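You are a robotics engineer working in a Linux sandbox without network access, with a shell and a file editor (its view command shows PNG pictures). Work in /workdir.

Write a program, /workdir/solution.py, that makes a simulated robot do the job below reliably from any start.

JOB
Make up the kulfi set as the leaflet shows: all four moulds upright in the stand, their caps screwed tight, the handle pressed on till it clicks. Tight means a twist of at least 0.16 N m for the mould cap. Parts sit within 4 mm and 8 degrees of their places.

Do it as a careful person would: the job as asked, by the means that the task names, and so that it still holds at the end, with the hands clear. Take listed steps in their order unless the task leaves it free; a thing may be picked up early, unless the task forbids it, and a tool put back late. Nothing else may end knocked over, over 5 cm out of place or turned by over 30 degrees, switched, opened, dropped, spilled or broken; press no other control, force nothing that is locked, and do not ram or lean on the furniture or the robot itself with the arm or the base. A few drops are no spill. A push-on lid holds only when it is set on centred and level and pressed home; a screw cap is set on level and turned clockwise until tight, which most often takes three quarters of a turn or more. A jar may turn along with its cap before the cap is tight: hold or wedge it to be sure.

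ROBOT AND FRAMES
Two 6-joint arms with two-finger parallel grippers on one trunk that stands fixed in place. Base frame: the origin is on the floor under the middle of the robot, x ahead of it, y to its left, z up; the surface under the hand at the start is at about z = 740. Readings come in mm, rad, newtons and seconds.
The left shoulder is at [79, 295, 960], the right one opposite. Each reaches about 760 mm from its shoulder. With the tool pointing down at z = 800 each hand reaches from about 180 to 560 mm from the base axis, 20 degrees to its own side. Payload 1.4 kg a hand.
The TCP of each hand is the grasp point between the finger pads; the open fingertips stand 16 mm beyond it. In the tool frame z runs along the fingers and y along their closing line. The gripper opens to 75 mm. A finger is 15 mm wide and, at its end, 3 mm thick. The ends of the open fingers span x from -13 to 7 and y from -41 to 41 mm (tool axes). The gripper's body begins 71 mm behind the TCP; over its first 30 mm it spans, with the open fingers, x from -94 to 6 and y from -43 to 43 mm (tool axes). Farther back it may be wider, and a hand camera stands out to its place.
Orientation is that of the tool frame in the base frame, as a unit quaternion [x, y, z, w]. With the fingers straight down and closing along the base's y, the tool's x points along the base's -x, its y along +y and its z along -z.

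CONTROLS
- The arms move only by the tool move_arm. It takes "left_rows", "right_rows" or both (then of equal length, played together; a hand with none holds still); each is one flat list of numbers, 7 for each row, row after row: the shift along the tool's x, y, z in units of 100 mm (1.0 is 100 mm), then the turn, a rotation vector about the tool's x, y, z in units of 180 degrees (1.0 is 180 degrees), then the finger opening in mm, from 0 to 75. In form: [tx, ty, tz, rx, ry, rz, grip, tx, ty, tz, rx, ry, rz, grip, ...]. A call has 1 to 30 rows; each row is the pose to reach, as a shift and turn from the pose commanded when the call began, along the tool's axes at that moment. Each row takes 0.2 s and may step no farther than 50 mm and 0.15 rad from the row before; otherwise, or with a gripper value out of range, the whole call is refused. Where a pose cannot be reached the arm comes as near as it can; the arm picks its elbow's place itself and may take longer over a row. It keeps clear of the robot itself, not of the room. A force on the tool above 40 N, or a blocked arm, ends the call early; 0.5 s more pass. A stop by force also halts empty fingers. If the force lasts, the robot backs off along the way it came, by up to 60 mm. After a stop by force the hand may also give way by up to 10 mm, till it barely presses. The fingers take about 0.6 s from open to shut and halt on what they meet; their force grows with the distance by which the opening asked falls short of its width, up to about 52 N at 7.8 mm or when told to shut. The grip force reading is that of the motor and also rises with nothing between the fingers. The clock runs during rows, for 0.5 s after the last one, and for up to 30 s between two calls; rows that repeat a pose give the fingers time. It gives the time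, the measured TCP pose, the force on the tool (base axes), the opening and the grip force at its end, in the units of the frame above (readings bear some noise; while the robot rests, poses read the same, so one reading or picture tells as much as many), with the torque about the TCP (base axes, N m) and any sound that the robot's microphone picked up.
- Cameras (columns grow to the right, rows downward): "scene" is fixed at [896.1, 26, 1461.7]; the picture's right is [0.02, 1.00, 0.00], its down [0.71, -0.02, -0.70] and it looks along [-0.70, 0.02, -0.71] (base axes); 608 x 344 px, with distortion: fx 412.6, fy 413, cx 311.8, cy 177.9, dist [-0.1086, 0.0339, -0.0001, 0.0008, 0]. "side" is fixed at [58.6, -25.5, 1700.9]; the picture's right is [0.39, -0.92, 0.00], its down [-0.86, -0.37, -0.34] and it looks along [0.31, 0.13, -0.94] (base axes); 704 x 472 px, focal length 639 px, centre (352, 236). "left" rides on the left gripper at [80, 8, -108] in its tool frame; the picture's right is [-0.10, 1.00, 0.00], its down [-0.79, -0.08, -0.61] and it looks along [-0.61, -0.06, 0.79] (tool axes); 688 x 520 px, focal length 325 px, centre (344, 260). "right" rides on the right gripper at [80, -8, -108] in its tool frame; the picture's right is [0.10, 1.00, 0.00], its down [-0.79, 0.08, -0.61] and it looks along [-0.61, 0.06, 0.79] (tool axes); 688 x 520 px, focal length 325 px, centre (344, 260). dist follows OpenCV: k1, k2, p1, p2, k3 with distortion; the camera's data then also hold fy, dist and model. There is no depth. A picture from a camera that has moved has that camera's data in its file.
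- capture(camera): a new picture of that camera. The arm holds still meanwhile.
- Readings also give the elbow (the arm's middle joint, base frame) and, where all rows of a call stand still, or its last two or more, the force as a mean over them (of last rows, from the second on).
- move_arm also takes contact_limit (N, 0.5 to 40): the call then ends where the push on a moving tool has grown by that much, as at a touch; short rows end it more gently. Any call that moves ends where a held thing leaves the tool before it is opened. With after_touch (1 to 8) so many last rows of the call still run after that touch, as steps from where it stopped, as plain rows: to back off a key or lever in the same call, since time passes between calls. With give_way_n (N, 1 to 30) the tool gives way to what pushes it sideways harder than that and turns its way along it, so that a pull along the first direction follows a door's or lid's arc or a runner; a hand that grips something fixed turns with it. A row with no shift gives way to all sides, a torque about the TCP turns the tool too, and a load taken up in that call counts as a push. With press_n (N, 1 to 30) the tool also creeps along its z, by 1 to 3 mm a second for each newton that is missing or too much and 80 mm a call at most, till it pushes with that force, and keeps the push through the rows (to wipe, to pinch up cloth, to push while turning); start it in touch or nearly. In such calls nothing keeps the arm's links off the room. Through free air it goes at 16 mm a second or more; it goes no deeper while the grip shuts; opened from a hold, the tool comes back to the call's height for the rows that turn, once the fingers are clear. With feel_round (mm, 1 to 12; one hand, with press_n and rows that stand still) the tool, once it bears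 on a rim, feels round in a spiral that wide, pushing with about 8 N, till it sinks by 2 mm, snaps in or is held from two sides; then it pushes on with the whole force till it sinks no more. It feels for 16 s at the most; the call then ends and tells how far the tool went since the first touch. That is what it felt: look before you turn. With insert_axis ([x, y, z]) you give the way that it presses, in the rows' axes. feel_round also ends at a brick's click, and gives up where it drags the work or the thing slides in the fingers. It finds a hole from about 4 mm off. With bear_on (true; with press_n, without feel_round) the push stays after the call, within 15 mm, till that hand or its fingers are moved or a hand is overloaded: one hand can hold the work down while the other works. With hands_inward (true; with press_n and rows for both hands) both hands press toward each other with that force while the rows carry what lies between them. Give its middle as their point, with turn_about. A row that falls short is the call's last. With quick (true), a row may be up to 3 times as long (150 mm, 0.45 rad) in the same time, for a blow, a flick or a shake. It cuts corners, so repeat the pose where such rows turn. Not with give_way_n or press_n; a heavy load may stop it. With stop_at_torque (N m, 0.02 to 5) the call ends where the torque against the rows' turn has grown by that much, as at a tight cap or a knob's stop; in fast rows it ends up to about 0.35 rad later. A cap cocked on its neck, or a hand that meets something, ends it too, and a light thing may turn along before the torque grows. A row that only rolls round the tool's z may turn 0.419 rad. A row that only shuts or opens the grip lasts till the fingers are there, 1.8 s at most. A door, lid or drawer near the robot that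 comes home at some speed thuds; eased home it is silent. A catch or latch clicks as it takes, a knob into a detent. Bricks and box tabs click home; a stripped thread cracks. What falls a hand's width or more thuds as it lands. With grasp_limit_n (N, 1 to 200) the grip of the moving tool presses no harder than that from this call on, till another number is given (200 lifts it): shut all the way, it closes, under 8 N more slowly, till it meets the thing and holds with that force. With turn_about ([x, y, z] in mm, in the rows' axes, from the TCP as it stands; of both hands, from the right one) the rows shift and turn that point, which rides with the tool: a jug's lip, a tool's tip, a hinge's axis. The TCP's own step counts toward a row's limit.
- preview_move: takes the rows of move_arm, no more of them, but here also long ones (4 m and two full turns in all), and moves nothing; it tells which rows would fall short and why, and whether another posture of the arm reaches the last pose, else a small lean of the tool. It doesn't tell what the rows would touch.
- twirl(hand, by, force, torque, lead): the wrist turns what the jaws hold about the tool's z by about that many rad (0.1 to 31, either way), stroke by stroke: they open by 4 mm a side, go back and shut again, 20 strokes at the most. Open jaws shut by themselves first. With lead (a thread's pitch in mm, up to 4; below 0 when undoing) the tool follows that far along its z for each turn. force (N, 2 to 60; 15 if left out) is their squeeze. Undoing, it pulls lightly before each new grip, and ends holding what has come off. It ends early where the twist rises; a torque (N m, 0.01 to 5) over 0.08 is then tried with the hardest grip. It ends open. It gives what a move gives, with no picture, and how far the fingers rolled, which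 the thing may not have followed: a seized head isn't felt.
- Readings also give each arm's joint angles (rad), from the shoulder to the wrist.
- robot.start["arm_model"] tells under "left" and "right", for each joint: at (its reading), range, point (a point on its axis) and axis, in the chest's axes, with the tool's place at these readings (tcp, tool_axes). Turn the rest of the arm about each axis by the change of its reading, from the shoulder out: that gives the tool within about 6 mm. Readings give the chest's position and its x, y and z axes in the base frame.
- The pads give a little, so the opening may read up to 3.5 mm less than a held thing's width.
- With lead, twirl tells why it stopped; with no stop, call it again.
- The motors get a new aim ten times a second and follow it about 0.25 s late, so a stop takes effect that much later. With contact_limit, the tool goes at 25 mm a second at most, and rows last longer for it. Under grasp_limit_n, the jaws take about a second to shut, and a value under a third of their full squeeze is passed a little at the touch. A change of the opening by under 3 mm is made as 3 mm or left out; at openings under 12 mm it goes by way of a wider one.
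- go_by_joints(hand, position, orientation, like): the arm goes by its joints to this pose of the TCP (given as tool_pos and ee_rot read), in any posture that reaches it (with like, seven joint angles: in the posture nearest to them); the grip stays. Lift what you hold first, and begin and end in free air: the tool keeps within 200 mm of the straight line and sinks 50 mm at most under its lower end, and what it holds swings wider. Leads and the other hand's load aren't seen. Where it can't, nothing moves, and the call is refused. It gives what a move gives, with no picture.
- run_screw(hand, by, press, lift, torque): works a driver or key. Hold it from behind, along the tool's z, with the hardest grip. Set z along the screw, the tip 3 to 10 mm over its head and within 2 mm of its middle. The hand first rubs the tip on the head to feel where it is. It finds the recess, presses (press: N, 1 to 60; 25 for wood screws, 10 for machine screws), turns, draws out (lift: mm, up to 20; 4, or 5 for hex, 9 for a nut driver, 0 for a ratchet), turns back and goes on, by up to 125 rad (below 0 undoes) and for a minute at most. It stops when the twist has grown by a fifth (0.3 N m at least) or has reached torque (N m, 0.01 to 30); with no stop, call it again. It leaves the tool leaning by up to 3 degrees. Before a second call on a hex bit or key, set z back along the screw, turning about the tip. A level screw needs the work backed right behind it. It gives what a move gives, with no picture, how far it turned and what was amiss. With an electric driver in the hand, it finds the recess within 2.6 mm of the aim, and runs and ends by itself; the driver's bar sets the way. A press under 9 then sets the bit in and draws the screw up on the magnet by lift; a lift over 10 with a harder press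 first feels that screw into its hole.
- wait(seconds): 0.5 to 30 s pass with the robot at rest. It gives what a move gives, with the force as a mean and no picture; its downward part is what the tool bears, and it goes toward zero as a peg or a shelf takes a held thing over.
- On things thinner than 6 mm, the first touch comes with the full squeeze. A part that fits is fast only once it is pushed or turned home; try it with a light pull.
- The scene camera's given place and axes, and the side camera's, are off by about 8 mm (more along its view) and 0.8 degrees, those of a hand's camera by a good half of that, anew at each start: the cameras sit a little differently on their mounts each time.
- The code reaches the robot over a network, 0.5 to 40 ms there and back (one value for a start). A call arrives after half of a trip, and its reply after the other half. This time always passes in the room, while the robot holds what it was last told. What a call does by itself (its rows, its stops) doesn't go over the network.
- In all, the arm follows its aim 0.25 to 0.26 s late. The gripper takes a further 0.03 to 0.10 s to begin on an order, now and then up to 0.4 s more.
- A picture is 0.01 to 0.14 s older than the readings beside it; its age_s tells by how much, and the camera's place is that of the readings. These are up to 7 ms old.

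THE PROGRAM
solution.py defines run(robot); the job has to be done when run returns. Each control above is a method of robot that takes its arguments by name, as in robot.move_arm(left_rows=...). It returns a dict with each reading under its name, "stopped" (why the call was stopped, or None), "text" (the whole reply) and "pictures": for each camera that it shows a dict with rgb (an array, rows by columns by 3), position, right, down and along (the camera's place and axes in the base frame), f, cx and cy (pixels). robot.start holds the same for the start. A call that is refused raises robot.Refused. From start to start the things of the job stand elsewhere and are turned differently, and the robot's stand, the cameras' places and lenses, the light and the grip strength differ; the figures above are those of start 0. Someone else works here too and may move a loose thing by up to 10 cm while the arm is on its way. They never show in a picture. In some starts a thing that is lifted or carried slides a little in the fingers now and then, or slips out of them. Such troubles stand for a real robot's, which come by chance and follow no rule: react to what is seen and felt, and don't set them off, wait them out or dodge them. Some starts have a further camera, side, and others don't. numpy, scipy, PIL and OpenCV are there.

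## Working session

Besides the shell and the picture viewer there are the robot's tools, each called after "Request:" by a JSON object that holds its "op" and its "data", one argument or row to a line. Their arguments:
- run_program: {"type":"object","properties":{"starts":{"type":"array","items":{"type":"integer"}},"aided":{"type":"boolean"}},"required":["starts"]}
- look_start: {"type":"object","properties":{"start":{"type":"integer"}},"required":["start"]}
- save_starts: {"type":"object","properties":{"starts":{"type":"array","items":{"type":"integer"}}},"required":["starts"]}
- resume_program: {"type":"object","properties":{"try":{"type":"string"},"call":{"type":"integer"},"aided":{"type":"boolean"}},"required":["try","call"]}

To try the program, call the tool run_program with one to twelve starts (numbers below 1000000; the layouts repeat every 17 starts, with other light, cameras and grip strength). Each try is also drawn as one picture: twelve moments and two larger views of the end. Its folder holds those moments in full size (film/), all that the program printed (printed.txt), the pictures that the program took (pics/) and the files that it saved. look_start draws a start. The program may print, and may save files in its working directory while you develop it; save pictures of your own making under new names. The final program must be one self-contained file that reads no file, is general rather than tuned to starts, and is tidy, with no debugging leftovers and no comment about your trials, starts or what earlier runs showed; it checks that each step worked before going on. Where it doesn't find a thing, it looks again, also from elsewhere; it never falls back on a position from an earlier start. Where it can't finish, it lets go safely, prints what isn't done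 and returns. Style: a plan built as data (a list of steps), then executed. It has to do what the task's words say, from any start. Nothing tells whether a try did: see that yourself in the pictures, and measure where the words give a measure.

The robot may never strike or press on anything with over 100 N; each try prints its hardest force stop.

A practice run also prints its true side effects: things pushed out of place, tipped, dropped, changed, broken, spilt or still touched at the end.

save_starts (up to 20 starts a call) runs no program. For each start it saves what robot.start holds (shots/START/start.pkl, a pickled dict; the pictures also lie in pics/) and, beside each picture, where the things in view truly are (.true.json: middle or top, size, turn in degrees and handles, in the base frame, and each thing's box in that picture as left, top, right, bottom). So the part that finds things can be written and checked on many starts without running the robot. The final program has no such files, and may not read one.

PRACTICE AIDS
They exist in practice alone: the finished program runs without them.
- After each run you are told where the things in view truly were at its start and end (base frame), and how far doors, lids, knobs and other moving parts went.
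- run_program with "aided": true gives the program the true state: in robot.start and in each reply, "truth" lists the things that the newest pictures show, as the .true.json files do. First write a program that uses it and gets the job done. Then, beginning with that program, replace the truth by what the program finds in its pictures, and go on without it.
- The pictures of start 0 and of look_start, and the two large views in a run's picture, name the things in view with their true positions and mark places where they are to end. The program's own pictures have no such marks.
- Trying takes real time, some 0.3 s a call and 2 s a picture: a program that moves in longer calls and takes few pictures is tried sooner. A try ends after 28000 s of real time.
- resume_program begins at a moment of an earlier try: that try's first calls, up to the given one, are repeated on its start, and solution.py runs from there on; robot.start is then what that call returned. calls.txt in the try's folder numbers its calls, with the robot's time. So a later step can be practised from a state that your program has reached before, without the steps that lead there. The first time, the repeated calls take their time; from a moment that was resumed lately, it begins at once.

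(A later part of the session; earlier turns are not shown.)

```bash
cd /workdir && cat src/40_arm.py src/50_world.py
```

```text
# ---------------------------------------------------------------- an arm and its camera

OPEN = 75.0
ROW_MM, ROW_RAD, MOST_ROWS = 40.0, 0.13, 28
# A small, dying tremor that leaves each joint in the middle of its friction.
TREMOR = np.outer([(1 - i / 10) * (-1) ** i for i in range(10)], [7, 14, -14, 14, 10, 10]) * 1e-3
MOST_TRIM = 0.03


class Failed(Exception):
    """A step did not work out."""


def camera_mount(side):
    axes = [[-0.0975 * side, -0.7869, -0.6093], [0.9952, -0.0773 * side, -0.0594 * side], [0, -0.6122, 0.7906]]
    return pose(Rotation.from_matrix(axes).as_matrix(), (79.5, 7.8 * side, -108.2))


class Arm:
    """Moves one arm in true, calibrated poses and takes pictures with its camera.

    The joints are soft springs with friction: trim is how far their aims lie beyond the posture
    that is wanted. held is a part, posed in the tool's frame. Both arms share the newest reply.
    """

    def __init__(self, robot, name, reply):
        self.robot, self.name, self.side, self.reply = robot, name, SIDES[name], reply
        self.forget()
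        self.command, self.trim, self.grip, self.held = self.read_pose(), np.zeros(6), OPEN, None

    def forget(self):
        """Drops the calibration."""
        self.error, self.error_covariance = ERROR_MEAN, np.diag(ERROR_SPREAD**2)
        self.mount, self.sightings = camera_mount(self.side), []

    # readings
    def reading(self, key):
        return np.array(self.reply[f"{self.name}_{key}"], float)

    def read_pose(self):
        T = forward(self.side, self.reading("joint angles")[[0, 1, 3, 4, 5, 6]])[0]
        return pose(T[:3, :3], self.reading("tool_pos"))

    def joints(self):
        return inverse(self.side, self.read_pose())[0]

    def opening(self):
        return float(self.reading("grip_width"))

    def tool(self, q=None):
        return true_tool(self.side, self.joints() if q is None else q, self.error)

    def holding(self):
        """Where the held part is, in the base frame."""
        return self.tool() @ self.held.pose

    def balls(self, q, opening):
        """Centres and radii of balls that cover the hand, the wrist and the forearm at these joints."""
        _, (_, elbow, forearm, wrist), pitch = forward(self.side, q)
        hand = hand_balls(self.side, round(opening))
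        links = np.array([wrist, wrist - 45 * pitch[:, 0], *np.linspace(forearm, elbow, 4)])
        return np.vstack([apply(self.tool(q), hand[:, :3]), links]), np.r_[hand[:, 3], [45] * len(links)]

    def gap_to(self, other, q, other_q=None):
        """The gap between this arm and the other one, at these joints. Fingers may come nearer to fingers."""
        here, radii = self.balls(q, self.grip)
        there, others = other.balls(other.joints() if other_q is None else other_q, other.grip)
        return (cdist(here, there) - radii[:, None] - others + 10 * np.outer(radii == 0, others == 0)).min()

    def solve(self, T, rounds=3):
        """The joint readings at which the tool truly is at T, and the room left to the limits."""
        aim = T
        for _ in range(rounds):
            q = inverse(self.side, aim)[0]
            aim = forward(self.side, q)[0] @ inv(self.tool(q)) @ T
        return inverse(self.side, aim)

    # motion
    def send(self, aims, **options):
        """Plays poses (as the joints read them) as rows."""
        for first in range(0, len(aims), MOST_ROWS):
            part = aims[first:first + MOST_ROWS]
            steps = [untwist(inv(self.command) @ T) for T in part]
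            rows = [float(v) for s in steps for v in (*s[:3] / 100, *s[3:] / np.pi, self.grip)]
            self.reply.update(self.robot.move_arm(**{f"{self.name}_rows": rows}, **options))
            trouble = self.reply["stopped"] or ("out of reach" if "out of reach" in self.reply["text"] else None)
            if trouble:
                self.command, self.trim = self.read_pose(), np.zeros(6)
                self.reply.update({f"{name} is lost": True for name in SIDES})
                raise Failed(f"the {self.name} arm stopped: {trouble}")
            self.command = part[-1]

    def play(self, postures, mm=ROW_MM, rad=ROW_RAD, rest=0):
        """Moves the aim straight from posture to posture in short enough rows, then rests for some rows."""
        rows, last = [], self.command
        for aim in (forward(self.side, q)[0] for q in postures):
            step = untwist(inv(last) @ aim)
            n = max(1, int(np.ceil(max(norm(step[:3]) / mm, norm(step[3:]) / rad))))
            rows += [last @ twist(step * (i + 1) / n) for i in range(n)]
            last = aim
        self.send(rows + [last] * rest)

    def aim_for(self, T, force=(0, 0, 0)):
        """The joints' aims that bring the tool to a true pose and make it push there with a force."""
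        q, room = self.solve(T)
        if room < 0:
            raise Failed(f"the {self.name} arm cannot reach {T[:3, 3].round()}")
        return q + self.trim + deflection(self.side, q, force)

    def line(self, *goals, force=(0, 0, 0), **pace):
        """Moves the tool in straight lines through true poses."""
        self.play([self.aim_for(T, force) for T in goals], **pace)

    def follow(self, path):
        """Moves through postures, straight in joint space."""
        self.trim = np.zeros(6)
        self.play(between([self.joints()] + path, 0.11), mm=46, rad=0.145, rest=1)

    def tremble(self, T, force=(0, 0, 0)):
        aim = self.aim_for(T, force)
        self.play([aim, *(aim + TREMOR), aim], mm=12, rest=1)

    def settle(self, T, within=0.8, tries=3):
        """Moves gently to T and works the joints' friction out. Tells how far off the tool still rests."""
        for _ in range(tries):
            self.tremble(T)
            off = norm((self.tool() - T)[:3, 3])
            if off < within:
                break
            self.trim = np.clip(self.trim + 0.7 * (self.solve(T)[0] - self.joints()), -MOST_TRIM, MOST_TRIM)
        return off

    def regain(self):
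        """After a stop, which leaves the commanded pose unknown, commands the pose that the arm has."""
        if self.reply.pop(f"{self.name} is lost", False):
            T = self.read_pose()
            self.reply.update(self.robot.go_by_joints(
                hand=self.name, position=T[:3, 3].tolist(), orientation=Rotation.from_matrix(T[:3, :3]).as_quat().tolist(),
                like=self.reading("joint angles").tolist()))
            self.command, self.trim = T, np.zeros(6)

    def set_grip(self, opening, squeeze=200):
        self.grip = float(opening)
        self.send([self.command] * 3, grasp_limit_n=squeeze)

    # camera
    def look(self):
        picture = Picture(self.robot.capture(camera=self.name)["pictures"][self.name], on_hand=True)
        picture.camera = self.tool() @ self.mount
        picture.own_parts = gripper_parts(inv(self.mount), self.opening())
        return picture

    def fit_mount(self, pictures):
        """Finds how the camera sits on the hand from the outline of the fingers."""
        nominal = camera_mount(self.side)
        layout = lambda x: [gripper_parts(inv(nominal @ twist(x)), self.opening(), 1)] * len(pictures)
        fits = [Fit(pictures, layout, [3.5] * 3 + [0.003] * 3, (20, 12, 6, 3, 3), (0, dy, 0, 0, 0, 0))
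                for dy in (0, -4, 4)]
        self.mount = nominal @ twist(max(fits, key=lambda fit: fit.found).x)

    def camera_doubt(self, q):
        """Covariance of the camera's pose at these joints, in its own frame."""
        base = inv(self.tool(q) @ self.mount)
        J = np.array([untwist(base @ true_tool(self.side, q, self.error + d) @ self.mount) * 100
                      for d in np.diag(ERROR_SPREAD / 100)]).T / ERROR_SPREAD
        return J @ self.error_covariance @ J.T + np.diag([0.7] * 3 + [0.002] * 3) ** 2

    def add_sighting(self, camera, covariance):
        """Notes the measured pose of the camera with the arm as it stands."""
        floor = np.diag([0.4] * 3 + [0.0015] * 3) ** 2
        self.sightings.append((self.joints(), inv(camera), np.linalg.inv(np.linalg.cholesky(covariance + floor))))

    def fit_errors(self):
        def misses(z):
            error = ERROR_MEAN + z * ERROR_SPREAD
            return np.concatenate([z] + [white @ untwist(seen @ true_tool(self.side, q, error) @ self.mount)
                                         for q, seen, white in self.sightings])

        result = least_squares(misses, (self.error - ERROR_MEAN) / ERROR_SPREAD, loss="soft_l1", f_scale=2.0, max_nfev=8)
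        self.error = ERROR_MEAN + result.x * ERROR_SPREAD
        self.error_covariance = np.linalg.inv(result.jac.T @ result.jac) * np.outer(ERROR_SPREAD, ERROR_SPREAD)


# ---------------------------------------------------------------- the table, and ways to handle what is on it

def grasps(height, behind, *leans):
    """Tool poses in a part's frame: aimed at a height on its axis, leaning from that axis by so many degrees."""
    return [pose(ry(-lean * DEG) @ DOWN, (0, 0, height)) @ shift(0, 0, -behind) for lean in leans]


# How a part is taken: the opening before, the widths and the squeeze when it is held, and the grasps
# for fitting it to the stand and for only carrying it, the handiest first.
Grip = collections.namedtuple("Grip", "opening widths squeeze fitting carrying")
GRIPS = {MOULD: Grip(62, (32, 44), 35, grasps(82, 6, 63, 70, 75, 56, -50),
                     grasps(82, 6, 83, -83, 70, 100, -100, -65, 56, 115, -115, -50)),
         CAP: Grip(64, (43, 50), 200, grasps(8, 10.5, 0), grasps(8, 10.5, 0, 15, -15, -25, 28, -34, 38, 50, 62)),
         HANDLE: Grip(46, (9, 29), 200, grasps(85, 6, -55, 62, -65, 72),
                      grasps(45, 6, 87, -87, 70, -70, 105, -105, 55, -55, 120, -120) + grasps(85, 6, 87, -87, 120, -120)),
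         STAND: Grip(30, (3, 21), 200, [], grasps(47, 14, 10, 20, 30, 0))}
SPINS = np.arange(0, 360, 15) * DEG
# The height of a part's lower end over the stand's foot, when it is home and when it just begins to enter.
HOME = {MOULD: CUP_FLOOR, CAP: 88.5, HANDLE: RING_TOP}
ENTRY = {MOULD: RING_TOP, CAP: 100.5, HANDLE: PEG_TOP}
APPROACH, HOVER = 45.0, 15.0
WORK_DISTANCE = 328.0

Hold = collections.namedtuple("Hold", "cost arm pick")


class Part:
    """A thing of the kit. home tells that it has been screwed tight or has clicked on."""

    def __init__(self, shape, T):
        self.shape, self.pose, self.home = shape, T, False

    def middle(self):
        return apply(self.pose, self.shape.centre)


def lying(shape, xy, turn, floor=BOARD_Z):
    """The pose of a part at rest on a level surface."""
    tilt, height = RESTING[shape]
    return pose(rz(turn) @ ry(tilt), (*xy, floor + height)) @ shift(-shape.centre)


def travel_in(shape):
    """From how far above its home a part is brought straight down."""
    return ENTRY[shape] - HOME[shape] + HOVER


def backed(T, distance=APPROACH):
    return T @ shift(0, 0, -distance)


def aligned(tool, held, goal):
    """The tool pose next to this one that lays the axis of the held part on that of the goal."""
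    now = tool @ held
    return pose(swing(now[:3, 2], goal[:3, 2]), goal[:3, 3]) @ shift(-now[:3, 3]) @ tool


def strain(arm, T):
    """A small cost for a wrist that is bent or rolled far from its middle."""
    q = inverse(arm.side, T)[0]
    return 0.2 * (q[4] - np.pi / 2) ** 2 + 0.05 * q[5] ** 2


def trunk_gap(points):
    return np.min([corner_gap(np.maximum(low - points, points - high)) for low, high in TRUNK], 0)


def work_centre(arms):
    return np.mean([arm_base(arm.side) + arm.error[:3] for arm in arms], 0)[:2] + (WORK_DISTANCE, 0)


def skew(T):
    """How far the stand is turned from having its rings square to the robot."""
    return (heading(T) + 45 * DEG) % (90 * DEG) - 45 * DEG


def misplacement(arms, T):
    """How far the stand at pose T is from where the hands can work each ring together. Up to 1 will do."""
    return norm(np.r_[(T[:2, 3] - work_centre(arms)) / (28, 25), skew(T) / (7 * DEG)])


class World:
    """The board, the stand, the loose parts, and the parts fitted to the stand by (shape, ring).

    mishaps are the tool poses at which a step has failed.
    """

    def __init__(self, board, stand):
        self.board, self.stand = Part(BOARD, board), Part(STAND, stand)
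        self.loose, self.fitted, self.mishaps = [], {}, []

    def parts(self, without=()):
        return [part for part in (self.stand, *self.loose, *self.fitted.values()) if part not in without]

    def backdrop(self, *without):
        bodies = [part for part in (self.board, *self.parts()) if part not in without]
        return [(TABLE, np.eye(4), 0), (BAR, np.eye(4), 0)] + [(part.shape, part.pose, 0) for part in bodies]

    def seat(self, shape, ring, heights=HOME):
        return self.stand.pose @ shift(*(MIDDLE if ring is None else RINGS[ring]), heights[shape])

    def move(self, part, T):
        step = T @ inv(part.pose)
        for each in [part, *(self.fitted.values() if part is self.stand else ())]:
            each.pose = step @ each.pose

    def beyond_board(self, points):
        return (abs(apply(inv(self.board.pose), points)[..., :2]) - BOARD_HALF).max(-1)

    def floor(self, points):
        return np.where(self.beyond_board(points) < 3, BOARD_Z, TABLE_Z)

    # clearance
    def gaps(self, points, without=()):
        """How far each point is from the robot's trunk, the leaflet, the chocks and the parts.

        The leaflet leans back somewhere beyond the board, so that room is shunned rather than barred.
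        """
        on_board = apply(inv(self.board.pose), points)
        leaflet = (BOARD_HALF[0] + 17 + 0.55 * on_board[:, 2] - on_board[:, 0]) * 0.87
        gaps = [trunk_gap(points) - 4, np.maximum(leaflet, 7.5 + 0.15 * leaflet),
                norm(on_board[:, None] - CHOCKS, axis=2).min(1) - 3]
        for part in self.parts(without):
            if norm(points - part.middle(), axis=1).min() < part.shape.radius + 80:
                gaps.append(part.shape.gap(apply(inv(part.pose), points)))
        return np.min(gaps, 0)

    def clearance(self, arm, q, opening, held=None, without=()):
        """The least gap round the hand, the wrist and a held part. The floor may come a little nearer."""
        T, as_read, (points, radii) = arm.tool(q), forward(arm.side, q)[0], arm.balls(q, opening)
        if held:
            skin = apply(T @ held.pose, held.shape.points[::7])
            points, radii = np.vstack([points, skin]), np.r_[radii, np.zeros(len(skin))]
        gaps = [self.gaps(points, without), points[:, 2] - self.floor(points) + 5,
                trunk_gap(apply(as_read @ inv(T), points)) - 8]
        return (np.min(gaps, 0) - radii).min()

    def risk(self, arm, poses, opening, without=()):
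        """Grows where reach or clearance is tight in these poses, or the first is near a mishap; infinite if barred."""
        if min(inverse(arm.side, T)[1] for T in poses) < -0.15:
            return np.inf
        worst = 0.0
        for T in poses:
            q, room = arm.solve(T, 1)
            gap = self.clearance(arm, q, opening, without=without) if room > 0.09 else -1
            if gap < 1:
                return np.inf
            worst = max(worst, ramp(room, 0.4, 0.09) ** 2 + 2 * ramp(gap, 9, 1) ** 2)
        apart = [norm(untwist(inv(T) @ poses[0]) / ([40] * 3 + [0.35] * 3)) for T in self.mishaps]
        return worst + 0.6 * ramp(np.array(apart), 1, 0).sum()

    def route(self, arm, goal, other):
        """Postures that take the arm to a goal posture over everything and past the other arm, lifting from the shoulder."""
        start, best = arm.joints(), (-np.inf, None)
        lifted = lambda q, by: q - by * np.eye(6)[1]
        clear = lambda q: min(self.clearance(arm, q, arm.opening(), arm.held), arm.gap_to(other, q))
        ends = clear(start), clear(goal)
        for first, last in sorted(itertools.product((0, 0.14, 0.3, 0.5), repeat=2), key=sum):
            path = [lifted(start, first), lifted(goal, last), goal]
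            spare = min(clear(q) - min(25, ends[0] + 60 * norm(q - start), ends[1] + 60 * norm(q - goal))
                        for q in between([start] + path, 0.05))
            if spare > -2:
                return path
            best = max(best, (spare, path), key=lambda option: option[0])
        if best[0] < -18:
            raise Failed(f"no free way for the {arm.name} arm")
        return best[1]

    # grasps
    def best_spin(self, arm, shape, T, grasp, entry=0.0, without=()):
        """Cost and tool pose of the best way round for a grasp on a part at T, which it enters from entry above."""
        best = (np.inf, None)
        for spin in SPINS[::6] if shape is STAND else SPINS:
            tool = T @ pose(rz(spin), np.zeros(3)) @ grasp
            level = abs(tool[2, 1]) if abs(T[2, 2]) < 0.6 else 0.0
            if tool[2, 2] < -0.2 and level < 0.55:
                poses = [tool, backed(tool), backed(tool, 15)] + [raised(tool, h) for h in (entry / 2, entry) if entry]
                cost = self.risk(arm, poses, GRIPS[shape].opening, without) + 3 * level**2 + strain(arm, tool)
                best = min(best, (cost, tool), key=lambda option: option[0])
        return best

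    def transfer(self, arms, part, goal, choice, entry=0.0, at=None):
        """The best Hold, from a choice of grasps, that takes a part (as it lies, or from at) to a goal, or None."""
        holds = []
        for arm, (rank, grasp) in itertools.product(arms, enumerate(choice)):
            least = min([hold.cost for hold in holds], default=np.inf) - 0.08 * rank
            if least > 0:
                cost, pick = self.best_spin(arm, part.shape, part.pose if at is None else at, grasp, without=[part])
                if cost < least:
                    cost += self.best_spin(arm, part.shape, goal, grasp, entry, [part])[0]
                    holds.append(Hold(cost + 0.08 * rank, arm, pick))
        return min((hold for hold in holds if hold.cost < np.inf), key=lambda hold: hold.cost, default=None)

    def fitting(self, arms, part, ring, at=None):
        shape = part.shape
        return self.transfer(arms, part, self.seat(shape, ring), GRIPS[shape].fitting, travel_in(shape), at)

    # free places
    def board_grid(self, margin, pitch):
        xs, ys = (np.arange(-half, half + 1, pitch) for half in BOARD_HALF - margin)
        return apply(self.board.pose, [(x, y, 0) for x in xs for y in ys])[:, :2]

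    def spots(self, part, shunned=None):
        """Poses in which a part could be set aside, the handiest first, away from a shunned pose of the stand."""
        shape, spots = part.shape, []
        if shape is MOULD:
            spots = [lying(shape, apply(self.board.pose, (*at, 0))[:2], heading(self.board.pose)) for at in CRADLES]
            spots = [T for T in spots if all(norm(other.middle() - apply(T, shape.centre)) > 60
                                             for other in self.parts([part]))]
        flat = []
        for xy in self.board_grid(shape.radius + 5, 30):
            side = min(SIDES.values(), key=lambda side: norm(xy - arm_base(side)[:2]))
            out = xy - arm_base(side)[:2]
            for turn in (0,) if shape is CAP else (0, 180, 90, -90):
                T = lying(shape, xy, np.arctan2(out[1], out[0]) + turn * DEG)
                gap = self.gaps(apply(T, shape.points[::5]), [part]).min()
                if gap > 15 and (shunned is None or norm(xy - shunned[:2, 3]) > STAND_RADIUS + shape.radius + 25):
                    flat.append((abs(norm(out) - 330) + 0.1 * norm(xy - part.middle()[:2]) + 4 * max(45 - gap, 0), T))
        return spots + [T for _, T in sorted(flat, key=lambda spot: spot[0])]

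    def in_the_way(self, T):
        """The loose parts that would touch the stand at pose T."""
        return [part for part in self.loose
                if norm(apply(inv(T) @ part.pose, part.shape.points)[:, :2], axis=1).min() < STAND_RADIUS + 10]

    def work_places(self, arms):
        """Poses in which the stand would be well placed, the least trouble first."""
        places, chocks = [], apply(self.board.pose, CHOCKS)
        for offset in itertools.product(range(-18, 19, 6), repeat=2):
            T = pose(rz(heading(self.stand.pose) - skew(self.stand.pose)), (*(work_centre(arms) + offset), BOARD_Z))
            on_chock = max(STAND_RADIUS + 15 - norm(chocks - T[:3, 3], axis=1).min(), 0)
            overhang = max(self.beyond_board(T[:3, 3]) + STAND_RADIUS, 0)
            places.append((misplacement(arms, T) ** 2 + 0.1 * on_chock + 0.02 * overhang + 0.2 * len(self.in_the_way(T)), T))
        return [T for _, T in sorted(places, key=lambda place: place[0])]
```

```bash
cd /workdir && cat src/60_workplace.py
```

```text
# ---------------------------------------------------------------- getting about and looking

COUNTS = {CAP: 4, HANDLE: 1, MOULD: 4}
PLACES = [(shape, ring) for shape in (MOULD, CAP) for ring in range(4)] + [(HANDLE, None)]
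SIGHT_LINES = unit([(0, -0.38, 1), (0, -0.1, 1), (0.55, -0.25, 1), (-0.55, -0.25, 1)])
SURVEYS = [[(-40, 80), (-20, 260), (100, 170)], [(-120, 150), (40, 20), (120, 320), (-90, 360)]]
LEVEL = (8, 8, 1.0, 0.006, 0.006, 0.2)
ANYHOW = (8, 8, 8, 0.25, 0.25, 0.25)
SLIPS = np.array([(0, 0, 0, 0, a, 0) for a in (0.12, -0.12, 0.27, -0.27)]
                 + [(x, 0, z, 0, 0, 0) for x, z in ((6, 0), (-6, 0), (0, 6), (0, -6))])


def good(fit):
    return fit.share > 0.5 and fit.found > 12


class Workplace:
    """Moves the two arms about the table, one at a time, and keeps track of what is on it."""

    def __init__(self, robot):
        self.robot, self.world = robot, None
        reply = dict(robot.start)
        self.arms = [Arm(robot, name, reply) for name in SIDES]
        self.calibrated = self.surveyed = self.inspected = False

    def other(self, arm):
        return self.arms[arm is self.arms[0]]

    # getting about
    def park(self, *arms):
        for arm in arms or self.arms:
            goal = inverse(arm.side, pose(rz(arm.side * 40 * DEG) @ DOWN, (245, arm.side * 470, 1000)))[0]
            if abs(arm.joints() - goal).max() > 0.1:
                arm.follow(self.world.route(arm, goal, self.other(arm)) if self.world else [goal])

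    def travel(self, arm, T, alone=True):
        if alone:
            self.park(self.other(arm))
        q, room = arm.solve(T)
        if room < 0:
            raise Failed(f"the {arm.name} arm cannot reach {T[:3, 3].round()}")
        arm.follow(self.world.route(arm, q, self.other(arm)))

    def viewpoints(self, arm, point, distance, pitches, rolls=(0,), lines=SIGHT_LINES, yaws=(0, -30, 30)):
        """Tool poses, well clear of everything, that put a point into the free half of the hand's picture."""
        out = point - arm_base(arm.side)
        for line, yaw, pitch, roll in itertools.product(lines, yaws, pitches, rolls):
            R = rz(np.arctan2(out[1], out[0]) + yaw * DEG) @ ry(-pitch * DEG) @ DOWN @ rz(roll * DEG)
            T = pose(R, point - R @ apply(arm.mount, line * distance))
            q, room = arm.solve(T, 1)
            if room > 0.2 and T[2, 3] > BOARD_Z + 95 and self.world.clearance(arm, q, OPEN) > 35:
                yield T

    def view(self, arm, point, distance):
        """Takes a picture of a point from as steeply above as the arm can."""
        for pitch in (-10, 0, 12, 25, 40, -25):
            for T in self.viewpoints(arm, point, distance, [pitch], lines=SIGHT_LINES[:1]):
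                self.travel(arm, T)
                return [self.look(arm)]
        return []

    def fit_held(self, pictures, arm):
        """Fits what a hand holds, which may have slid or swung in the fingers."""
        held = arm.held
        fit_from = lambda slip: fit_body(pictures, held.shape, arm.tool() @ twist(slip) @ held.pose,
                                         [4] * 3 + [0.12] * 3, self.world.backdrop(), (14, 8, 4, 3))
        fit = fit_from(np.zeros(6))
        if fit.share < 0.85:
            slipped = max(map(fit_from, SLIPS), key=lambda fit: fit.found)
            fit = slipped if slipped.found > 1.08 * fit.found else fit
        if not good(fit):
            raise Failed(f"the {held.shape.name} is not in the fingers as it should be")
        held.pose = inv(arm.tool()) @ fit.pose

    def look(self, arm):
        """A picture from the hand, in which what the hand holds is measured afresh."""
        picture = arm.look()
        if arm.held:
            self.fit_held([picture], arm)
            picture.own_parts.append((arm.held.shape, inv(arm.mount) @ arm.held.pose, 0))
        return picture

    def watch(self, worker, yaws=(0, -30, 30)):
        """A picture of the stand from the other hand, which keeps clear of the working one."""
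        arm, point = self.other(worker), apply(self.world.stand.pose, (0, 0, RING_TOP))
        views = itertools.chain(*(self.viewpoints(arm, point, distance, (30, 40, 20), lines=SIGHT_LINES[:1], yaws=[yaw])
                                  for yaw in yaws for distance in (320, 380, 440)))
        for goal in (arm.solve(T)[0] for T in views):
            if all(arm.gap_to(worker, q) > 60 for q in between([arm.joints(), goal], 0.15)):
                break
        else:
            raise Failed(f"the {arm.name} arm has no room to watch")
        if abs(arm.joints() - goal).max() > 0.1:
            arm.follow([goal])
        picture, hand = arm.look(), gripper_parts(worker.tool(), worker.opening())
        picture.own_parts = in_view(picture, ([(worker.held.shape, worker.holding(), 0)] if worker.held else []) + hand)
        return picture

    def pinpoint(self, worker):
        """Measures the held part against the stand itself, in pictures from two sides by the other hand."""
        world = self.world
        pictures = [self.watch(worker, way * np.array([40, 25, 10, -5]) + 10 * worker.side) for way in (1, -1)]
        self.relocate(pictures[-1], world.stand)
        for picture in pictures:
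            fit = fit_body([picture], STAND, world.stand.pose, [3] * 3 + [0.015] * 3, world.backdrop(world.stand))
            picture.camera = world.stand.pose @ inv(fit.pose) @ picture.camera
            del picture.own_parts[0]
        self.fit_held(pictures, worker)

    # calibration
    def overview(self):
        """The poses of the board and the stand, from the fixed camera, itself fitted to the robot's bar."""
        picture = Picture(self.robot.capture(camera="scene")["pictures"]["scene"], on_hand=False)
        score, xy, turn = search(picture.from_above(picture.colours[GREEN], BOARD_Z), BOARD, 0.0,
                                 np.arange(-12, 13, 3) * DEG, 1)[0]
        board = fit_body([picture], BOARD, pose(rz(turn), (*xy, BOARD_Z)), (15, 15, 0.1, 1e-4, 1e-4, 0.05),
                         [(TABLE, np.eye(4), 0)], (8, 4, 3)).pose
        stand = self.find_stand([picture], World(board, board))
        if score < 0.25 or stand is None:
            raise Failed("the kit board and the stand do not show in the scene camera")

        def poses(x):
            both = nudge(board, np.r_[x[6:8], 0, 0, 0, x[8]])
            return both, nudge(both @ inv(board) @ stand, np.r_[x[9:11], 0, 0, 0, x[11]])

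        def layout(x):
            bodies = [(BAR, np.eye(4), 1), (TABLE, np.eye(4), 0), *zip((BOARD, STAND), poses(x), (1, 1))]
            return [in_view(picture, bodies, picture.camera @ twist(x[:6]))]

        spread = [6, 6, 10] + [0.012] * 3 + [20, 20, 0.03, 4, 4, 0.02]
        return poses(Fit([picture], layout, spread, (14, 10, 6, 4, 3, 3)).x)

    def calibrate(self):
        """Measures each arm's errors against the stand, which has to stay put meanwhile."""
        self.park()
        self.world = World(*self.overview())
        for arm in self.arms:
            self.calibrate_arm(arm)
        self.park()
        if norm(self.overview()[1][:3, 3] - self.world.stand.pose[:3, 3]) > 4:
            raise Failed("the stand has moved during the calibration")
        self.calibrated = True

    def calibrate_arm(self, arm):
        arm.forget()
        middle, pictures = self.world.stand.middle(), []
        views = [*self.viewpoints(arm, middle, 220, (-20, 0, 22), (-90, -40, 0, 40, 90)),
                 *self.viewpoints(arm, middle, 300, (-12, 12), (-70, 0, 70)),
                 *self.viewpoints(arm, middle, 240, (42, 58))]
        views = views[::1 + len(views) // 100]
        postures = [arm.solve(T, 1)[0] for T in views]
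        doubt = lambda q: np.diag(arm.camera_doubt(q)) @ ([1] * 3 + [200**2] * 3)
        for _ in range(min(14, len(views))):
            rating = [doubt(q) if pictures else T[2, 3] - 200 * strain(arm, T) for q, T in zip(postures, views)]
            index = int(np.argmax(rating))
            postures.pop(index)
            self.travel(arm, views.pop(index))
            if not pictures:
                arm.fit_mount([arm.look()])
            pictures.append(self.sight_stand(arm))
            if len(arm.sightings) == 9:
                arm.fit_mount(pictures[:6])
                return arm.fit_errors()
        raise Failed(f"the {arm.name} camera does not see the stand well enough")

    def sight_stand(self, arm):
        """Measures the camera's pose from its picture of the stand, and refits the arm's errors."""
        picture = arm.look()
        bodies = [(STAND, self.world.stand.pose, 1)] + self.world.backdrop(self.world.stand)
        root = 3 * np.linalg.cholesky(arm.camera_doubt(arm.joints()))
        layout = lambda x: [in_view(picture, bodies, picture.camera @ twist(root @ x))]
        fit = Fit([picture], layout, np.ones(6), (14, 8, 4, 3))
        if fit.share < 0.75:
            right, down = picture.displacement(layout(np.zeros(6))[0], ORANGE) / picture.focal
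            start = np.linalg.solve(root, (0, 0, 0, down, -right, 0))
            fit = max(fit, Fit([picture], layout, np.ones(6), (24, 16, 12, 8, 4, 3), start), key=lambda f: f.found)
        if fit.share > 0.6 and fit.found > 80:
            arm.add_sighting(picture.camera @ twist(root @ fit.x), root @ fit.covariance @ root.T)
            arm.fit_errors()
        return picture

    # finding things
    def find_stand(self, pictures, world):
        """The stand's pose, turned as nearly as may be as it was; None if it does not show."""
        orange = np.max([picture.from_above(picture.colours[ORANGE], BOARD_Z + 15) for picture in pictures], 0)
        orange *= apply(inv(world.board.pose), np.dstack([MAP, MAP[..., 0]]))[..., 0] < BOARD_HALF[0] + 10
        orange *= world.beyond_board(np.dstack([MAP, MAP[..., 0]])) < 100
        xy = search(orange, STAND, 0.0, [0.0], 1)[0][1]
        best = None
        for turn in np.array([0, 18, -18, 36, -36]) * DEG:
            trial = World(world.board.pose, world.stand.pose)
            trial.fitted = {place: Part(part.shape, part.pose) for place, part in world.fitted.items()}
            trial.move(trial.stand, pose(rz(turn) @ world.stand.pose[:3, :3], (*xy, BOARD_Z)))
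            fit = fit_body(pictures, STAND, trial.stand.pose, (15, 15, 0.1, 1e-4, 1e-4, 0.15),
                           trial.backdrop(trial.stand), (14, 8, 5, 3, 3))
            best = max(best or fit, fit, key=lambda f: f.found)
        return best.pose if good(best) else None

    def refit(self, pictures, part, spread, spans=(16, 8, 4, 3)):
        """Corrects a part's pose from pictures. Tells whether it showed where it was thought to be."""
        fit = fit_body(pictures, part.shape, part.pose, spread, self.world.backdrop(part), spans)
        if good(fit):
            self.world.move(part, fit.pose)
        return good(fit)

    def fit_loose(self, pictures, shape, xy, turn, *without):
        """Fits a loose part as lying flat and, at the board's edge or if that fits badly, as propped up."""
        world, backdrop = self.world, self.world.backdrop(*without)
        point = np.r_[xy, BOARD_Z]
        flat = fit_body(pictures, shape, lying(shape, xy, turn, world.floor(point)), LEVEL, backdrop)
        at_edge = -0.5 * shape.radius < world.beyond_board(point) < shape.radius + 5
        if flat.share > 0.65 and not at_edge:
            return flat
        outward = unit([world.beyond_board(point + step) - world.beyond_board(point) for step in np.eye(3)])
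        tipped = nudge(lying(shape, xy, turn), np.r_[-3 * UP, 0.35 * np.cross(UP, outward)], shape.centre)
        propped = max((fit_body(pictures, shape, T, ANYHOW, backdrop, (16, 12, 8, 5, 3, 3)) for T in (flat.pose, tipped)),
                      key=lambda fit: fit.found)
        return propped if propped.found > 1.12 * flat.found else flat

    def relocate(self, picture, part):
        """Corrects the pose of a loose part or the stand from a close picture, or fails if it has gone."""
        if part is self.world.stand:
            self.world.move(part, lying(STAND, part.pose[:2, 3], heading(part.pose)))
            seen = self.refit([picture], part, LEVEL)
        else:
            turn = 0.0 if part.shape is CAP else heading(part.pose, 2)
            fit = self.fit_loose([picture], part.shape, part.middle()[:2], turn, part)
            seen, part.pose = good(fit), fit.pose
        if not seen:
            raise Failed(f"the {part.shape.name} is not where it was")

    def evidence(self, pictures, shape):
        """A map of where the pictures show this shape's colour that nothing known accounts for."""
        known = [(BAR, np.eye(4), 0)] + [(part.shape, part.pose, 0) for part in self.world.parts()]
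        total, weight = 0, 1e-3
        for picture in pictures:
            free = (picture.render(in_view(picture, known), 4) == NOTHING).astype(np.float32)
            free = cv2.resize(cv2.erode(free, np.ones((3, 3), np.uint8)), tuple(picture.size))
            z = BOARD_Z + RESTING[shape][1]
            near = (300 / norm(np.dstack([MAP, np.full(MAP.shape[:2], z)]) - picture.camera[:3, 3], axis=2)) ** 6
            total = total + near * picture.from_above(picture.colours[shape.colour] * free, z)
            weight = weight + near * picture.from_above(free, z)
        cells = np.dstack([MAP, MAP[..., 0]])
        allowed = self.world.beyond_board(cells) < (-4 if shape is MOULD else 120)
        off_leaflet = ramp(apply(inv(self.world.board.pose), cells)[..., 0] - BOARD_HALF[0], 150, 20)
        return total / weight * allowed * off_leaflet

    def find_loose(self, pictures):
        """Finds the parts that are not on the stand. Tells whether all of them showed."""
        world = self.world
        world.loose = []
        for shape, count in COUNTS.items():
            wanted = count - sum(part.shape is shape for part in world.fitted.values())
            turns = [0.0] if shape is CAP else np.arange(0, 360, 10) * DEG
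            places = search(self.evidence(pictures, shape), shape, RESTING[shape][0], turns, wanted + 3) if wanted else []
            for score, xy, turn in places:
                if wanted and score > 0.15:
                    nearest = sorted(pictures, key=lambda picture: norm(picture.camera[:2, 3] - xy))[:4]
                    fit = max((self.fit_loose(nearest, shape, xy, turn + flip)
                               for flip in ((0,) if shape is CAP else (0, np.pi))), key=lambda f: f.found)
                    if good(fit):
                        world.loose.append(Part(shape, fit.pose))
                        wanted -= 1
        return len(world.loose) + len(world.fitted) == len(PLACES)

    def find_fitted(self, pictures):
        """Brings up to date which parts sit on the stand. A cap hides its mould, but tells that it is there."""
        world = self.world
        for shape, ring in reversed(PLACES):
            part = world.fitted.pop((shape, ring), None) or Part(shape, world.seat(shape, ring))
            if (CAP, ring) in world.fitted or presence(pictures, shape, part.pose, world.backdrop()) > 0.6:
                world.fitted[shape, ring] = part

    def survey(self):
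        """Looks over the table and finds everything; if something is missing, from more places."""
        world, pictures = self.world, []
        for points in SURVEYS:
            for arm in self.arms:
                arm.grip = OPEN
                for x, y in points:
                    pictures += self.view(arm, apply(world.board.pose, (x, arm.side * y, 0)), 320)
            world.loose = []
            self.refit(pictures, world.board, (10, 10, 0.1, 1e-4, 1e-4, 0.02))
            if not self.refit(pictures, world.stand, LEVEL):
                stand = self.find_stand(pictures, world)
                if stand is None:
                    continue
                world.move(world.stand, stand)
            self.find_fitted(pictures)
            self.surveyed = True
            if self.find_loose(pictures):
                return
        if not self.surveyed:
            raise Failed("the stand is not to be seen")
```

```bash
cd /workdir && cat src/70_job.py src/90_run.py
```

```text
# ---------------------------------------------------------------- the steps of the job

EASY = 1.6
STAND_WEIGHT = 2.5 * UP
FLEX = 0.2
HOOK_TILT, HOOK_PULL, CAP_BORE = 15, 1.4, 20.4
# Screwing: the grasps on the mould and on its cap, the handiest first; the twist (N m) of a cap that still
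# runs free, and by how much it has risen when the cap is well tight.
HOLDING, TURNING, SCREW_OPENING = grasps(68, 4, -66, -60, -54), grasps(11, 8, 33, 42, 50), 58
FREE_RUNNING, TIGHT, MOST_TURN = 0.08, 0.23, 1100 * DEG
PRESSING = grasps(HANDLE_LENGTH, 14, 0)[0] @ shift(1.5, 0, 0)

Stance = collections.namedtuple("Stance", "cost holder hold turning turns")


def cost_of(hold):
    return hold.cost if hold else np.inf


def rolled(T, a):
    return T @ pose(rz(a), np.zeros(3))


def circling(T, radius):
    """Poses that wind out from T in a level spiral of two turns, and in again."""
    steps = np.linspace(0, 1, 21)[1:]
    sizes = radius * np.minimum(steps / 0.8, (1 - steps) / 0.2)
    return [shift(size * rz(4 * np.pi * step)[:, 0]) @ T for step, size in zip(steps, sizes)]


class Job(Workplace):
    """The steps. Each one checks its result and raises Failed if that is not as it should be."""

    # taking and leaving
    def take(self, part, plan):
        """Picks up a part with the Hold that plan() gives for it as it lies. Returns the arm that has it."""
        world, grip = self.world, GRIPS[part.shape]
        for _ in range(4):
            hold = plan()
            if not hold:
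                raise Failed(f"no way to take the {part.shape.name} as it lies")
            arm, before = hold.arm, part.pose
            arm.grip = grip.opening
            self.travel(arm, backed(hold.pick))
            self.relocate(self.look(arm), part)
            pick = part.pose @ inv(before) @ hold.pick
            change = untwist(inv(hold.pick) @ pick)
            if norm(change[:3]) < 8 and norm(change[3:]) < 0.15 and world.risk(arm, [pick], grip.opening, [part]) < np.inf:
                break
        else:
            raise Failed(f"the {part.shape.name} does not keep still")
        self.come_down(arm, pick)
        self.shut(arm, part.shape)
        arm.held = Part(part.shape, inv(arm.tool()) @ part.pose)
        if part in world.loose:
            world.loose.remove(part)
        return arm

    def approach(self, arm, goal):
        """Brings the hand before a pose on the stand, which goal() gives by the newest picture."""
        for _ in range(3):
            before = goal()
            self.travel(arm, backed(before))
            self.relocate(self.look(arm), self.world.stand)
            if norm((goal() - before)[:3, 3]) < 8:
                return
        raise Failed("the stand does not keep still")

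    def come_down(self, arm, T):
        """Brings the open fingers down round something."""
        arm.settle(backed(T, 22), 2.0)
        if arm.settle(T, 1.2) > 3.5:
            raise Failed("the fingers came down on something")

    def shut(self, arm, shape):
        grip = GRIPS[shape]
        arm.set_grip(0, grip.squeeze)
        if not grip.widths[0] < arm.opening() < grip.widths[1]:
            raise Failed(f"the fingers shut on {arm.opening():.0f} mm, not on the {shape.name}")

    def lift(self, arm, height=50):
        arm.line(backed(arm.tool(), height), mm=20, rest=1)
        self.look(arm)

    def let_go(self, arm, opening):
        """Takes the load off the arm, opens the fingers and draws them back."""
        T = arm.tool()
        arm.trim = np.zeros(6)
        arm.line(T, rest=1)
        arm.set_grip(opening)
        arm.held = None
        arm.line(backed(T), mm=20)

    def way_round(self, arm, goal, entry=0.0):
        """The best tool pose that puts the held part at a goal, or None."""
        return self.world.best_spin(arm, arm.held.shape, goal, inv(arm.held.pose), entry)[1]

    def put_down(self, arm, spots):
        """Sets the held part down at the first of these poses on the table that suits the way it is held."""
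        shape = arm.held.shape
        for spot in spots:
            tool = self.way_round(arm, spot)
            if tool is not None:
                break
        else:
            raise Failed(f"there is nowhere to put the {shape.name} down")
        goal = lambda: aligned(tool, arm.held.pose, spot)
        self.travel(arm, raised(goal(), 35))
        with contextlib.suppress(Failed):
            self.look(arm)
        arm.settle(raised(goal(), 12), 1.2)
        arm.line(goal(), force=-1.5 * UP, mm=5, rest=1)
        part = Part(shape, arm.holding())
        self.let_go(arm, GRIPS[shape].opening)
        self.world.loose.append(part)
        self.relocate(self.look(arm), part)

    def set_aside(self, part, onward=lambda spot: 0.0, shunned=None):
        """Moves a loose part to a free spot, where its onward way is easy. Tells whether there was one."""
        world, choice = self.world, GRIPS[part.shape].carrying
        if not world.transfer(self.arms, part, part.pose, choice):
            return False
        least, best, spots = np.inf, None, world.spots(part, shunned)[:80]
        for rank, spot in enumerate(spots):
            cost = 0.1 * rank + onward(spot) if 0.1 * rank < least else np.inf
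            if cost < least:
                cost += cost_of(world.transfer(self.arms, part, spot, choice))
                least, best = min((least, best), (cost, spot), key=lambda option: option[0])
        if best is not None:
            arm = self.take(part, lambda: world.transfer(self.arms, part, best, choice))
            self.lift(arm)
            self.put_down(arm, [best] + spots)
        return best is not None

    def fetch(self, shape, ring):
        """Picks up a part of this shape in a way that suits its place, first moving things if need be."""
        world = self.world
        for _ in range(4):
            costs = {part: cost_of(world.fitting(self.arms, part, ring)) for part in world.loose if part.shape is shape}
            if not costs:
                raise Failed(f"no loose {shape.name} is to be seen")
            easiest = min(costs, key=costs.get)
            if costs[easiest] > EASY and any(self.bring_nearer(part, ring) for part in costs):
                continue
            if costs[easiest] < np.inf:
                arm = self.take(easiest, lambda: world.fitting(self.arms, easiest, ring))
                self.lift(arm)
                return arm
            if not self.make_room(list(costs), 130):
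                break
        raise Failed(f"no {shape.name} lies so that it can be taken")

    def make_room(self, parts, within):
        """Sets aside the loose part that crowds these parts most. Tells whether there was one."""
        crowding = lambda point: min(norm(point - part.middle()) for part in parts)
        others = sorted((other for other in self.world.loose if other not in parts), key=lambda other: crowding(other.middle()))
        return any(self.set_aside(other, lambda spot: 0.0 if crowding(apply(spot, other.shape.centre)) > within else np.inf)
                   for other in others if crowding(other.middle()) < within)

    def bring_nearer(self, part, ring):
        def onward(spot):
            cost = cost_of(self.world.fitting(self.arms, part, ring, spot))
            return cost if cost < EASY - 0.3 else np.inf

        return self.set_aside(part, onward)

    # the stand
    def bring_stand(self):
        """Carries the stand to where both hands can work each ring."""
        world, stand = self.world, self.world.stand
        for place in world.work_places(self.arms)[:20:4]:
            if all(self.set_aside(part, shunned=place) for part in world.in_the_way(place)):
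                break
        else:
            raise Failed("there is no room for the stand within reach")
        arm = self.take(stand, lambda: world.transfer(self.arms, stand, place, GRIPS[STAND].carrying))
        start, end = arm.tool(), place @ inv(arm.held.pose)
        arm.line(raised(start, 50), force=STAND_WEIGHT, mm=10)
        arm.line(raised(end, 50), raised(end, 14), force=STAND_WEIGHT, mm=15)
        arm.tremble(raised(end, 10), STAND_WEIGHT)
        arm.line(end, force=-1.0 * UP, mm=4, rest=1)
        world.move(stand, arm.holding())
        self.let_go(arm, GRIPS[STAND].opening)
        self.relocate(self.look(arm), stand)

    # fitting parts
    def bring(self, shape, ring, height):
        """Fetches a part and holds it so high over the entry of its place.

        Returns the arm and a function that gives the tool's pose for any such height, by the newest pictures.
        """
        arm = self.fetch(shape, ring)
        tool = self.way_round(arm, self.world.seat(shape, ring), travel_in(shape))
        if tool is None:
            raise Failed(f"the {shape.name} sits awry in the fingers")
        over = lambda height: aligned(tool, arm.held.pose, raised(self.world.seat(shape, ring, ENTRY), height))
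        self.travel(arm, over(height))
        return arm, over

    def sunk(self, arm, ring, force):
        """How far the held part has gone in past the entry of its place, while it is pushed with this force."""
        return self.world.seat(arm.held.shape, ring, ENTRY)[2, 3] - arm.holding()[2, 3] - FLEX * force

    def confirm(self, picture, shape, ring):
        """Checks that a part that was just let go stands in its place."""
        world = self.world
        part = Part(shape, world.seat(shape, ring))
        if presence([picture], shape, part.pose, world.backdrop()) < 0.6:
            raise Failed(f"the {shape.name} is not in its place")
        world.fitted[shape, ring] = part

    def seat_mould(self):
        """Puts a mould into the empty ring that lies farthest from the left arm."""
        world, depth = self.world, ENTRY[MOULD] - HOME[MOULD]
        ring = max((ring for ring in range(4) if (MOULD, ring) not in world.fitted),
                   key=lambda ring: norm(world.seat(MOULD, ring)[:3, 3] - arm_base(1)))
        arm, over = self.bring(MOULD, ring, HOVER)
        self.look(arm)
        self.relocate(self.watch(arm), world.stand)
        for height in (8, -24):
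            if arm.settle(over(height), 1.5) > 6:
                raise Failed("the mould does not enter its ring")
        for force, radius in ((2, 0), (3, 3), (4, 6)):
            arm.line(over(-depth), *(circling(over(-depth), radius) if radius else []), force=-force * UP, mm=6, rest=1)
            if self.sunk(arm, ring, force) > depth - 4:
                break
        else:
            raise Failed("the mould does not go down into its cup")
        self.let_go(arm, 56)
        self.confirm(self.watch(arm), MOULD, ring)

    def hook_on(self, arm, T, out):
        """Gets a cap, level on the rim at tool pose T, over the neck, which has more play than the cap has room.

        The cap is tilted, its low edge draws the neck to the end of its play, and about that edge it is levelled.
        """
        at = lambda along, up, tilt: nudge(T, np.r_[along * out + up * UP, tilt * DEG * np.cross(UP, out)],
                                           arm.held.pose[:3, 3])
        arm.settle(at(4.5, 5, HOOK_TILT), 1.2)
        arm.line(at(4.5, -0.5, HOOK_TILT), at(-3, 0, HOOK_TILT), mm=3)
        arm.line(*[at(-3, CAP_BORE * np.sin(tilt * DEG) - 5, tilt) for tilt in (HOOK_TILT, HOOK_TILT, 10, 5, 0, -3)],
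                 force=-HOOK_PULL * out, mm=4, rad=0.045)
        arm.line(at(-3, -7, -2), at(0, -8, 0), force=-5 * UP, mm=4, rad=0.03, rest=1)

    def set_cap(self, ring):
        """Sets a cap over a mould's neck, hooking it on the way round that turns the stand back to square."""
        world = self.world
        arm, over = self.bring(CAP, ring, 45)
        mould, seat = world.fitted[MOULD, ring], world.seat(CAP, ring)[:3, 3]
        across = unit(np.cross(UP, seat - arm_base(arm.side)))
        across *= np.copysign(1, np.cross(seat - world.stand.middle(), across)[2] * skew(world.stand.pose))
        for out in (across, -across, across):
            picture = self.look(arm)
            self.relocate(picture, world.stand)
            mould.pose = world.seat(MOULD, ring)
            self.refit([picture], mould, (1.5, 1.5, 0.5, 0.03, 0.03, 1e-3), (8, 5, 3, 3))
            lean = apply(mould.pose, (0, 0, MOULD_LENGTH)) - world.seat(CAP, ring)[:3, 3]
            self.hook_on(arm, shift(*lean[:2], 0) @ over(0), out)
            self.look(arm)
            if self.sunk(arm, ring, 5) > 4.5:
                break
            arm.line(over(5), over(45), mm=10, rest=1)
        else:
            raise Failed("the cap does not go over the neck")
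        self.let_go(arm, 60)
        self.confirm(self.look(arm), CAP, ring)

    # screwing
    def screw_stance(self, ring):
        """The best Stance for screwing a cap, with the hands leaning in from opposite sides; None if there is none."""
        world, stances = self.world, []
        own = [world.fitted[MOULD, ring], world.fitted[CAP, ring]]
        for holder, (rank, grasp), spin in itertools.product(self.arms, enumerate(HOLDING), np.arange(0, 360, 7.5) * DEG):
            hold, turner = rolled(world.seat(MOULD, ring), spin) @ grasp, self.other(holder)
            cost = 0.15 * rank + world.risk(holder, [hold, backed(hold, 15), backed(hold)], SCREW_OPENING, own)
            for penalty, turning in enumerate(TURNING if cost < np.inf else []):
                def free(turn):
                    q, room = turner.solve(rolled(world.seat(CAP, ring), turn) @ turning, 1)
                    return (room > 0.12 and turner.gap_to(holder, q, holder.solve(hold, 1)[0]) > 11
                            and world.clearance(turner, q, SCREW_OPENING, without=own) > 6)

                for possible, turns in itertools.groupby(spin + np.arange(32, -33, -8) * DEG, free):
                    turns = list(turns)
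                    if possible and len(turns) > 3:
                        stances.append(Stance(cost + 0.4 * penalty + 8 / len(turns), holder,
                                              rolled(np.eye(4), spin) @ grasp, turning, turns))
        return min(stances, key=lambda stance: stance.cost, default=None)

    def stroke(self, turner, at, turn, last, twists):
        """Turns the gripped cap from one angle to the last, in ever smaller steps as it bites. Tells whether it got tight.

        twists gathers what is felt. Each arm's reading errs by its friction, the one up and the other down.
        """
        rise = 0.0
        while turn > last + DEG and rise < TIGHT:
            turn = max(turn - np.interp(rise, (0.06, 0.08, 0.17), (16, 8, 4)) * DEG, last)
            turner.line(at(turn), rad=0.1)
            twists.append((turner.reading("wrist_torque")[2] - self.other(turner).reading("wrist_torque")[2]) / 2)
            rise = twists[-1] - np.median(twists)
        return rise >= TIGHT

    def tighten_cap(self, ring):
        """One hand holds the mould; the other turns the cap clockwise, stroke by stroke, till it is tight."""
        world = self.world
        for arm in self.arms:
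            arm.grip = SCREW_OPENING
        stance = self.screw_stance(ring)
        if not stance and self.make_room([world.fitted[CAP, ring]], 260):
            stance = self.screw_stance(ring)
        if not stance:
            raise Failed("the hands have no room round the mould")
        holder, turner = stance.holder, self.other(stance.holder)
        hold = lambda: world.seat(MOULD, ring) @ stance.hold
        self.approach(holder, hold)
        self.come_down(holder, hold())
        self.shut(holder, MOULD)
        at = lambda turn: rolled(raised(world.seat(CAP, ring), 2), turn) @ stance.turning
        first, last = stance.turns[0], stance.turns[-1]
        middle, twists = at((first + last) / 2), [FREE_RUNNING] * 7
        self.travel(turner, backed(middle, 60), alone=False)
        self.come_down(turner, middle)
        for _ in range(int(MOST_TURN / (first - last))):
            turner.line(middle, at(first), rest=1)
            self.shut(turner, CAP)
            tight = self.stroke(turner, at, first, last, twists)
            turner.set_grip(SCREW_OPENING)
            if tight:
                break
        else:
            raise Failed("the cap does not get tight")
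        turner.line(middle, backed(middle, 60), mm=20)
        self.let_go(holder, SCREW_OPENING)
        world.fitted[CAP, ring].home = True
        self.relocate(self.look(holder), world.stand)

    # the handle
    def find_peg(self, arm, T):
        """Lets the held handle bear lightly on the peg at tool pose T, and trembles and circles till it slips on."""
        arm.line(T, force=-1.5 * UP, mm=3, rest=1)
        for radius in (0, 0, 2.5, 5):
            if radius:
                arm.line(*circling(T, radius), force=-2 * UP, mm=6, rest=1)
            else:
                arm.tremble(T, -2 * UP)
            if self.sunk(arm, None, 2) > 4:
                return True
        return False

    def set_handle(self):
        arm, over = self.bring(HANDLE, None, 60)
        for _ in range(3):
            arm.settle(over(60))
            self.pinpoint(arm)
            arm.settle(over(7), tries=4)
            if self.find_peg(arm, over(-2)):
                self.pinpoint(arm)
                if self.sunk(arm, None, 0) > 3.5:
                    break
            arm.line(raised(arm.tool(), 15), over(60), mm=10)
        else:
            raise Failed("the handle does not go onto its peg")
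        self.let_go(arm, 46)
        self.confirm(self.watch(arm), HANDLE, None)

    def press_handle(self):
        """Presses on the handle's top with the shut fingertips, harder and harder till it clicks."""
        world, handle = self.world, self.world.fitted[HANDLE, None]
        options = {arm: world.best_spin(arm, HANDLE, world.seat(HANDLE, None), PRESSING, without=[handle]) for arm in self.arms}
        arm = min(options, key=lambda arm: options[arm][0])
        if options[arm][1] is None:
            raise Failed("no hand reaches the top of the handle")
        on_stand = inv(world.stand.pose) @ options[arm][1]
        top = lambda: world.stand.pose @ on_stand
        arm.grip = 0.0
        self.approach(arm, top)
        arm.settle(raised(top(), 14), tries=4)
        arm.reply["heard"] = ""
        for force in (4, 10, 16, 22, 28, 33, 38):
            arm.line(raised(top(), 3), force=-force * UP, mm=8, rest=2)
            if any(sound in arm.reply["heard"] for sound in ("snap", "click")):
                handle.home = True
                break
        arm.line(top(), raised(top(), 20), backed(top()), mm=15, rest=1)
        if not handle.home:
            raise Failed("the handle does not click")

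    def inspect(self):
        """Looks at the finished set from both sides. What is not in its place is no longer counted as fitted."""
        pictures = [picture for arm in self.arms for picture in self.view(arm, self.world.stand.middle(), 300)]
        if not self.refit(pictures, self.world.stand, LEVEL):
            raise Failed("the stand is not where it was")
        self.find_fitted(pictures)
        if len(self.world.fitted) < len(PLACES):
            raise Failed("a part is not in its place")
        self.inspected = True

    # after a mishap
    def clear_hand(self, arm):
        """Gets a hand empty and clear. What it still holds is laid on the board."""
        held = arm.held
        if held and held.shape is not STAND and arm.opening() > GRIPS[held.shape].widths[0]:
            arm.line(raised(arm.tool(), 55), mm=15)
            self.put_down(arm, self.world.spots(Part(held.shape, arm.holding())))
        elif held and arm.opening() > GRIPS[held.shape].widths[0]:
            arm.line(raised(arm.tool(), BOARD_Z - arm.holding()[2, 3]), mm=5, rest=1)
            self.let_go(arm, GRIPS[STAND].opening)
        elif arm.tool()[2, 3] < BOARD_Z + 170:
            self.let_go(arm, np.clip(arm.opening() + 12, 30, OPEN) if arm.grip == 0 else arm.grip)
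        arm.held = None

    def recover(self):
        """Leaves both hands empty and clear, the upper one first, and has the table looked over anew."""
        for arm in sorted(self.arms, key=lambda arm: -arm.tool()[2, 3]):
            if self.world:
                self.world.mishaps.append(arm.tool())
            for _ in range(3):
                with contextlib.suppress(Failed, self.robot.Refused):
                    arm.regain()
                    self.clear_hand(arm)
                    break
        self.surveyed = False


# ---------------------------------------------------------------- the plan

Step = collections.namedtuple("Step", "title action arguments done most_tries", defaults=[6])


def has(job, place):
    return bool(job.world) and place in job.world.fitted


def is_home(job, place):
    return has(job, place) and job.world.fitted[place].home


def moulds_in(job):
    return sum(has(job, (MOULD, ring)) for ring in range(4))


def stand_in_reach(job):
    return bool(job.world) and (moulds_in(job) > 0 or misplacement(job.arms, job.world.stand.pose) < 1)


PLAN = [
    Step("calibrate the arms", Job.calibrate, (), lambda job: job.calibrated),
    Step("find the parts", Job.survey, (), lambda job: job.surveyed, 20),
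    Step("bring the stand within reach", Job.bring_stand, (), stand_in_reach),
    *[Step(f"stand mould {n} upright", Job.seat_mould, (), lambda job, n=n: moulds_in(job) >= n) for n in (1, 2, 3, 4)],
    *[Step(f"set cap {n + 1} on", Job.set_cap, (n,), lambda job, n=n: has(job, (CAP, n))) for n in range(4)],
    *[Step(f"screw cap {n + 1} tight", Job.tighten_cap, (n,), lambda job, n=n: is_home(job, (CAP, n))) for n in range(4)],
    Step("set the handle on", Job.set_handle, (), lambda job: has(job, (HANDLE, None))),
    Step("press the handle till it clicks", Job.press_handle, (), lambda job: is_home(job, (HANDLE, None))),
    Step("check the set", Job.inspect, (), lambda job: job.inspected),
]


def run(robot):
    """Does the first step that is not done, again and again. A step that fails is cleared up and tried anew."""
    job, tries = Job(robot), collections.Counter()
    while True:
        step = next((step for step in PLAN if not step.done(job)), None)
        if step is None or tries[step] >= step.most_tries:
            break
        tries[step] += 1
        try:
            step.action(job, *step.arguments)
        except (Failed, robot.Refused) as trouble:
            print(f"Could not {step.title}: {trouble}.")
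            job.recover()
    with contextlib.suppress(Failed, robot.Refused):
        job.park()
    left = [step.title for step in PLAN if not step.done(job)]
    print("Not done: " + "; ".join(left) + "." if left else "The kulfi set is made up.")
```

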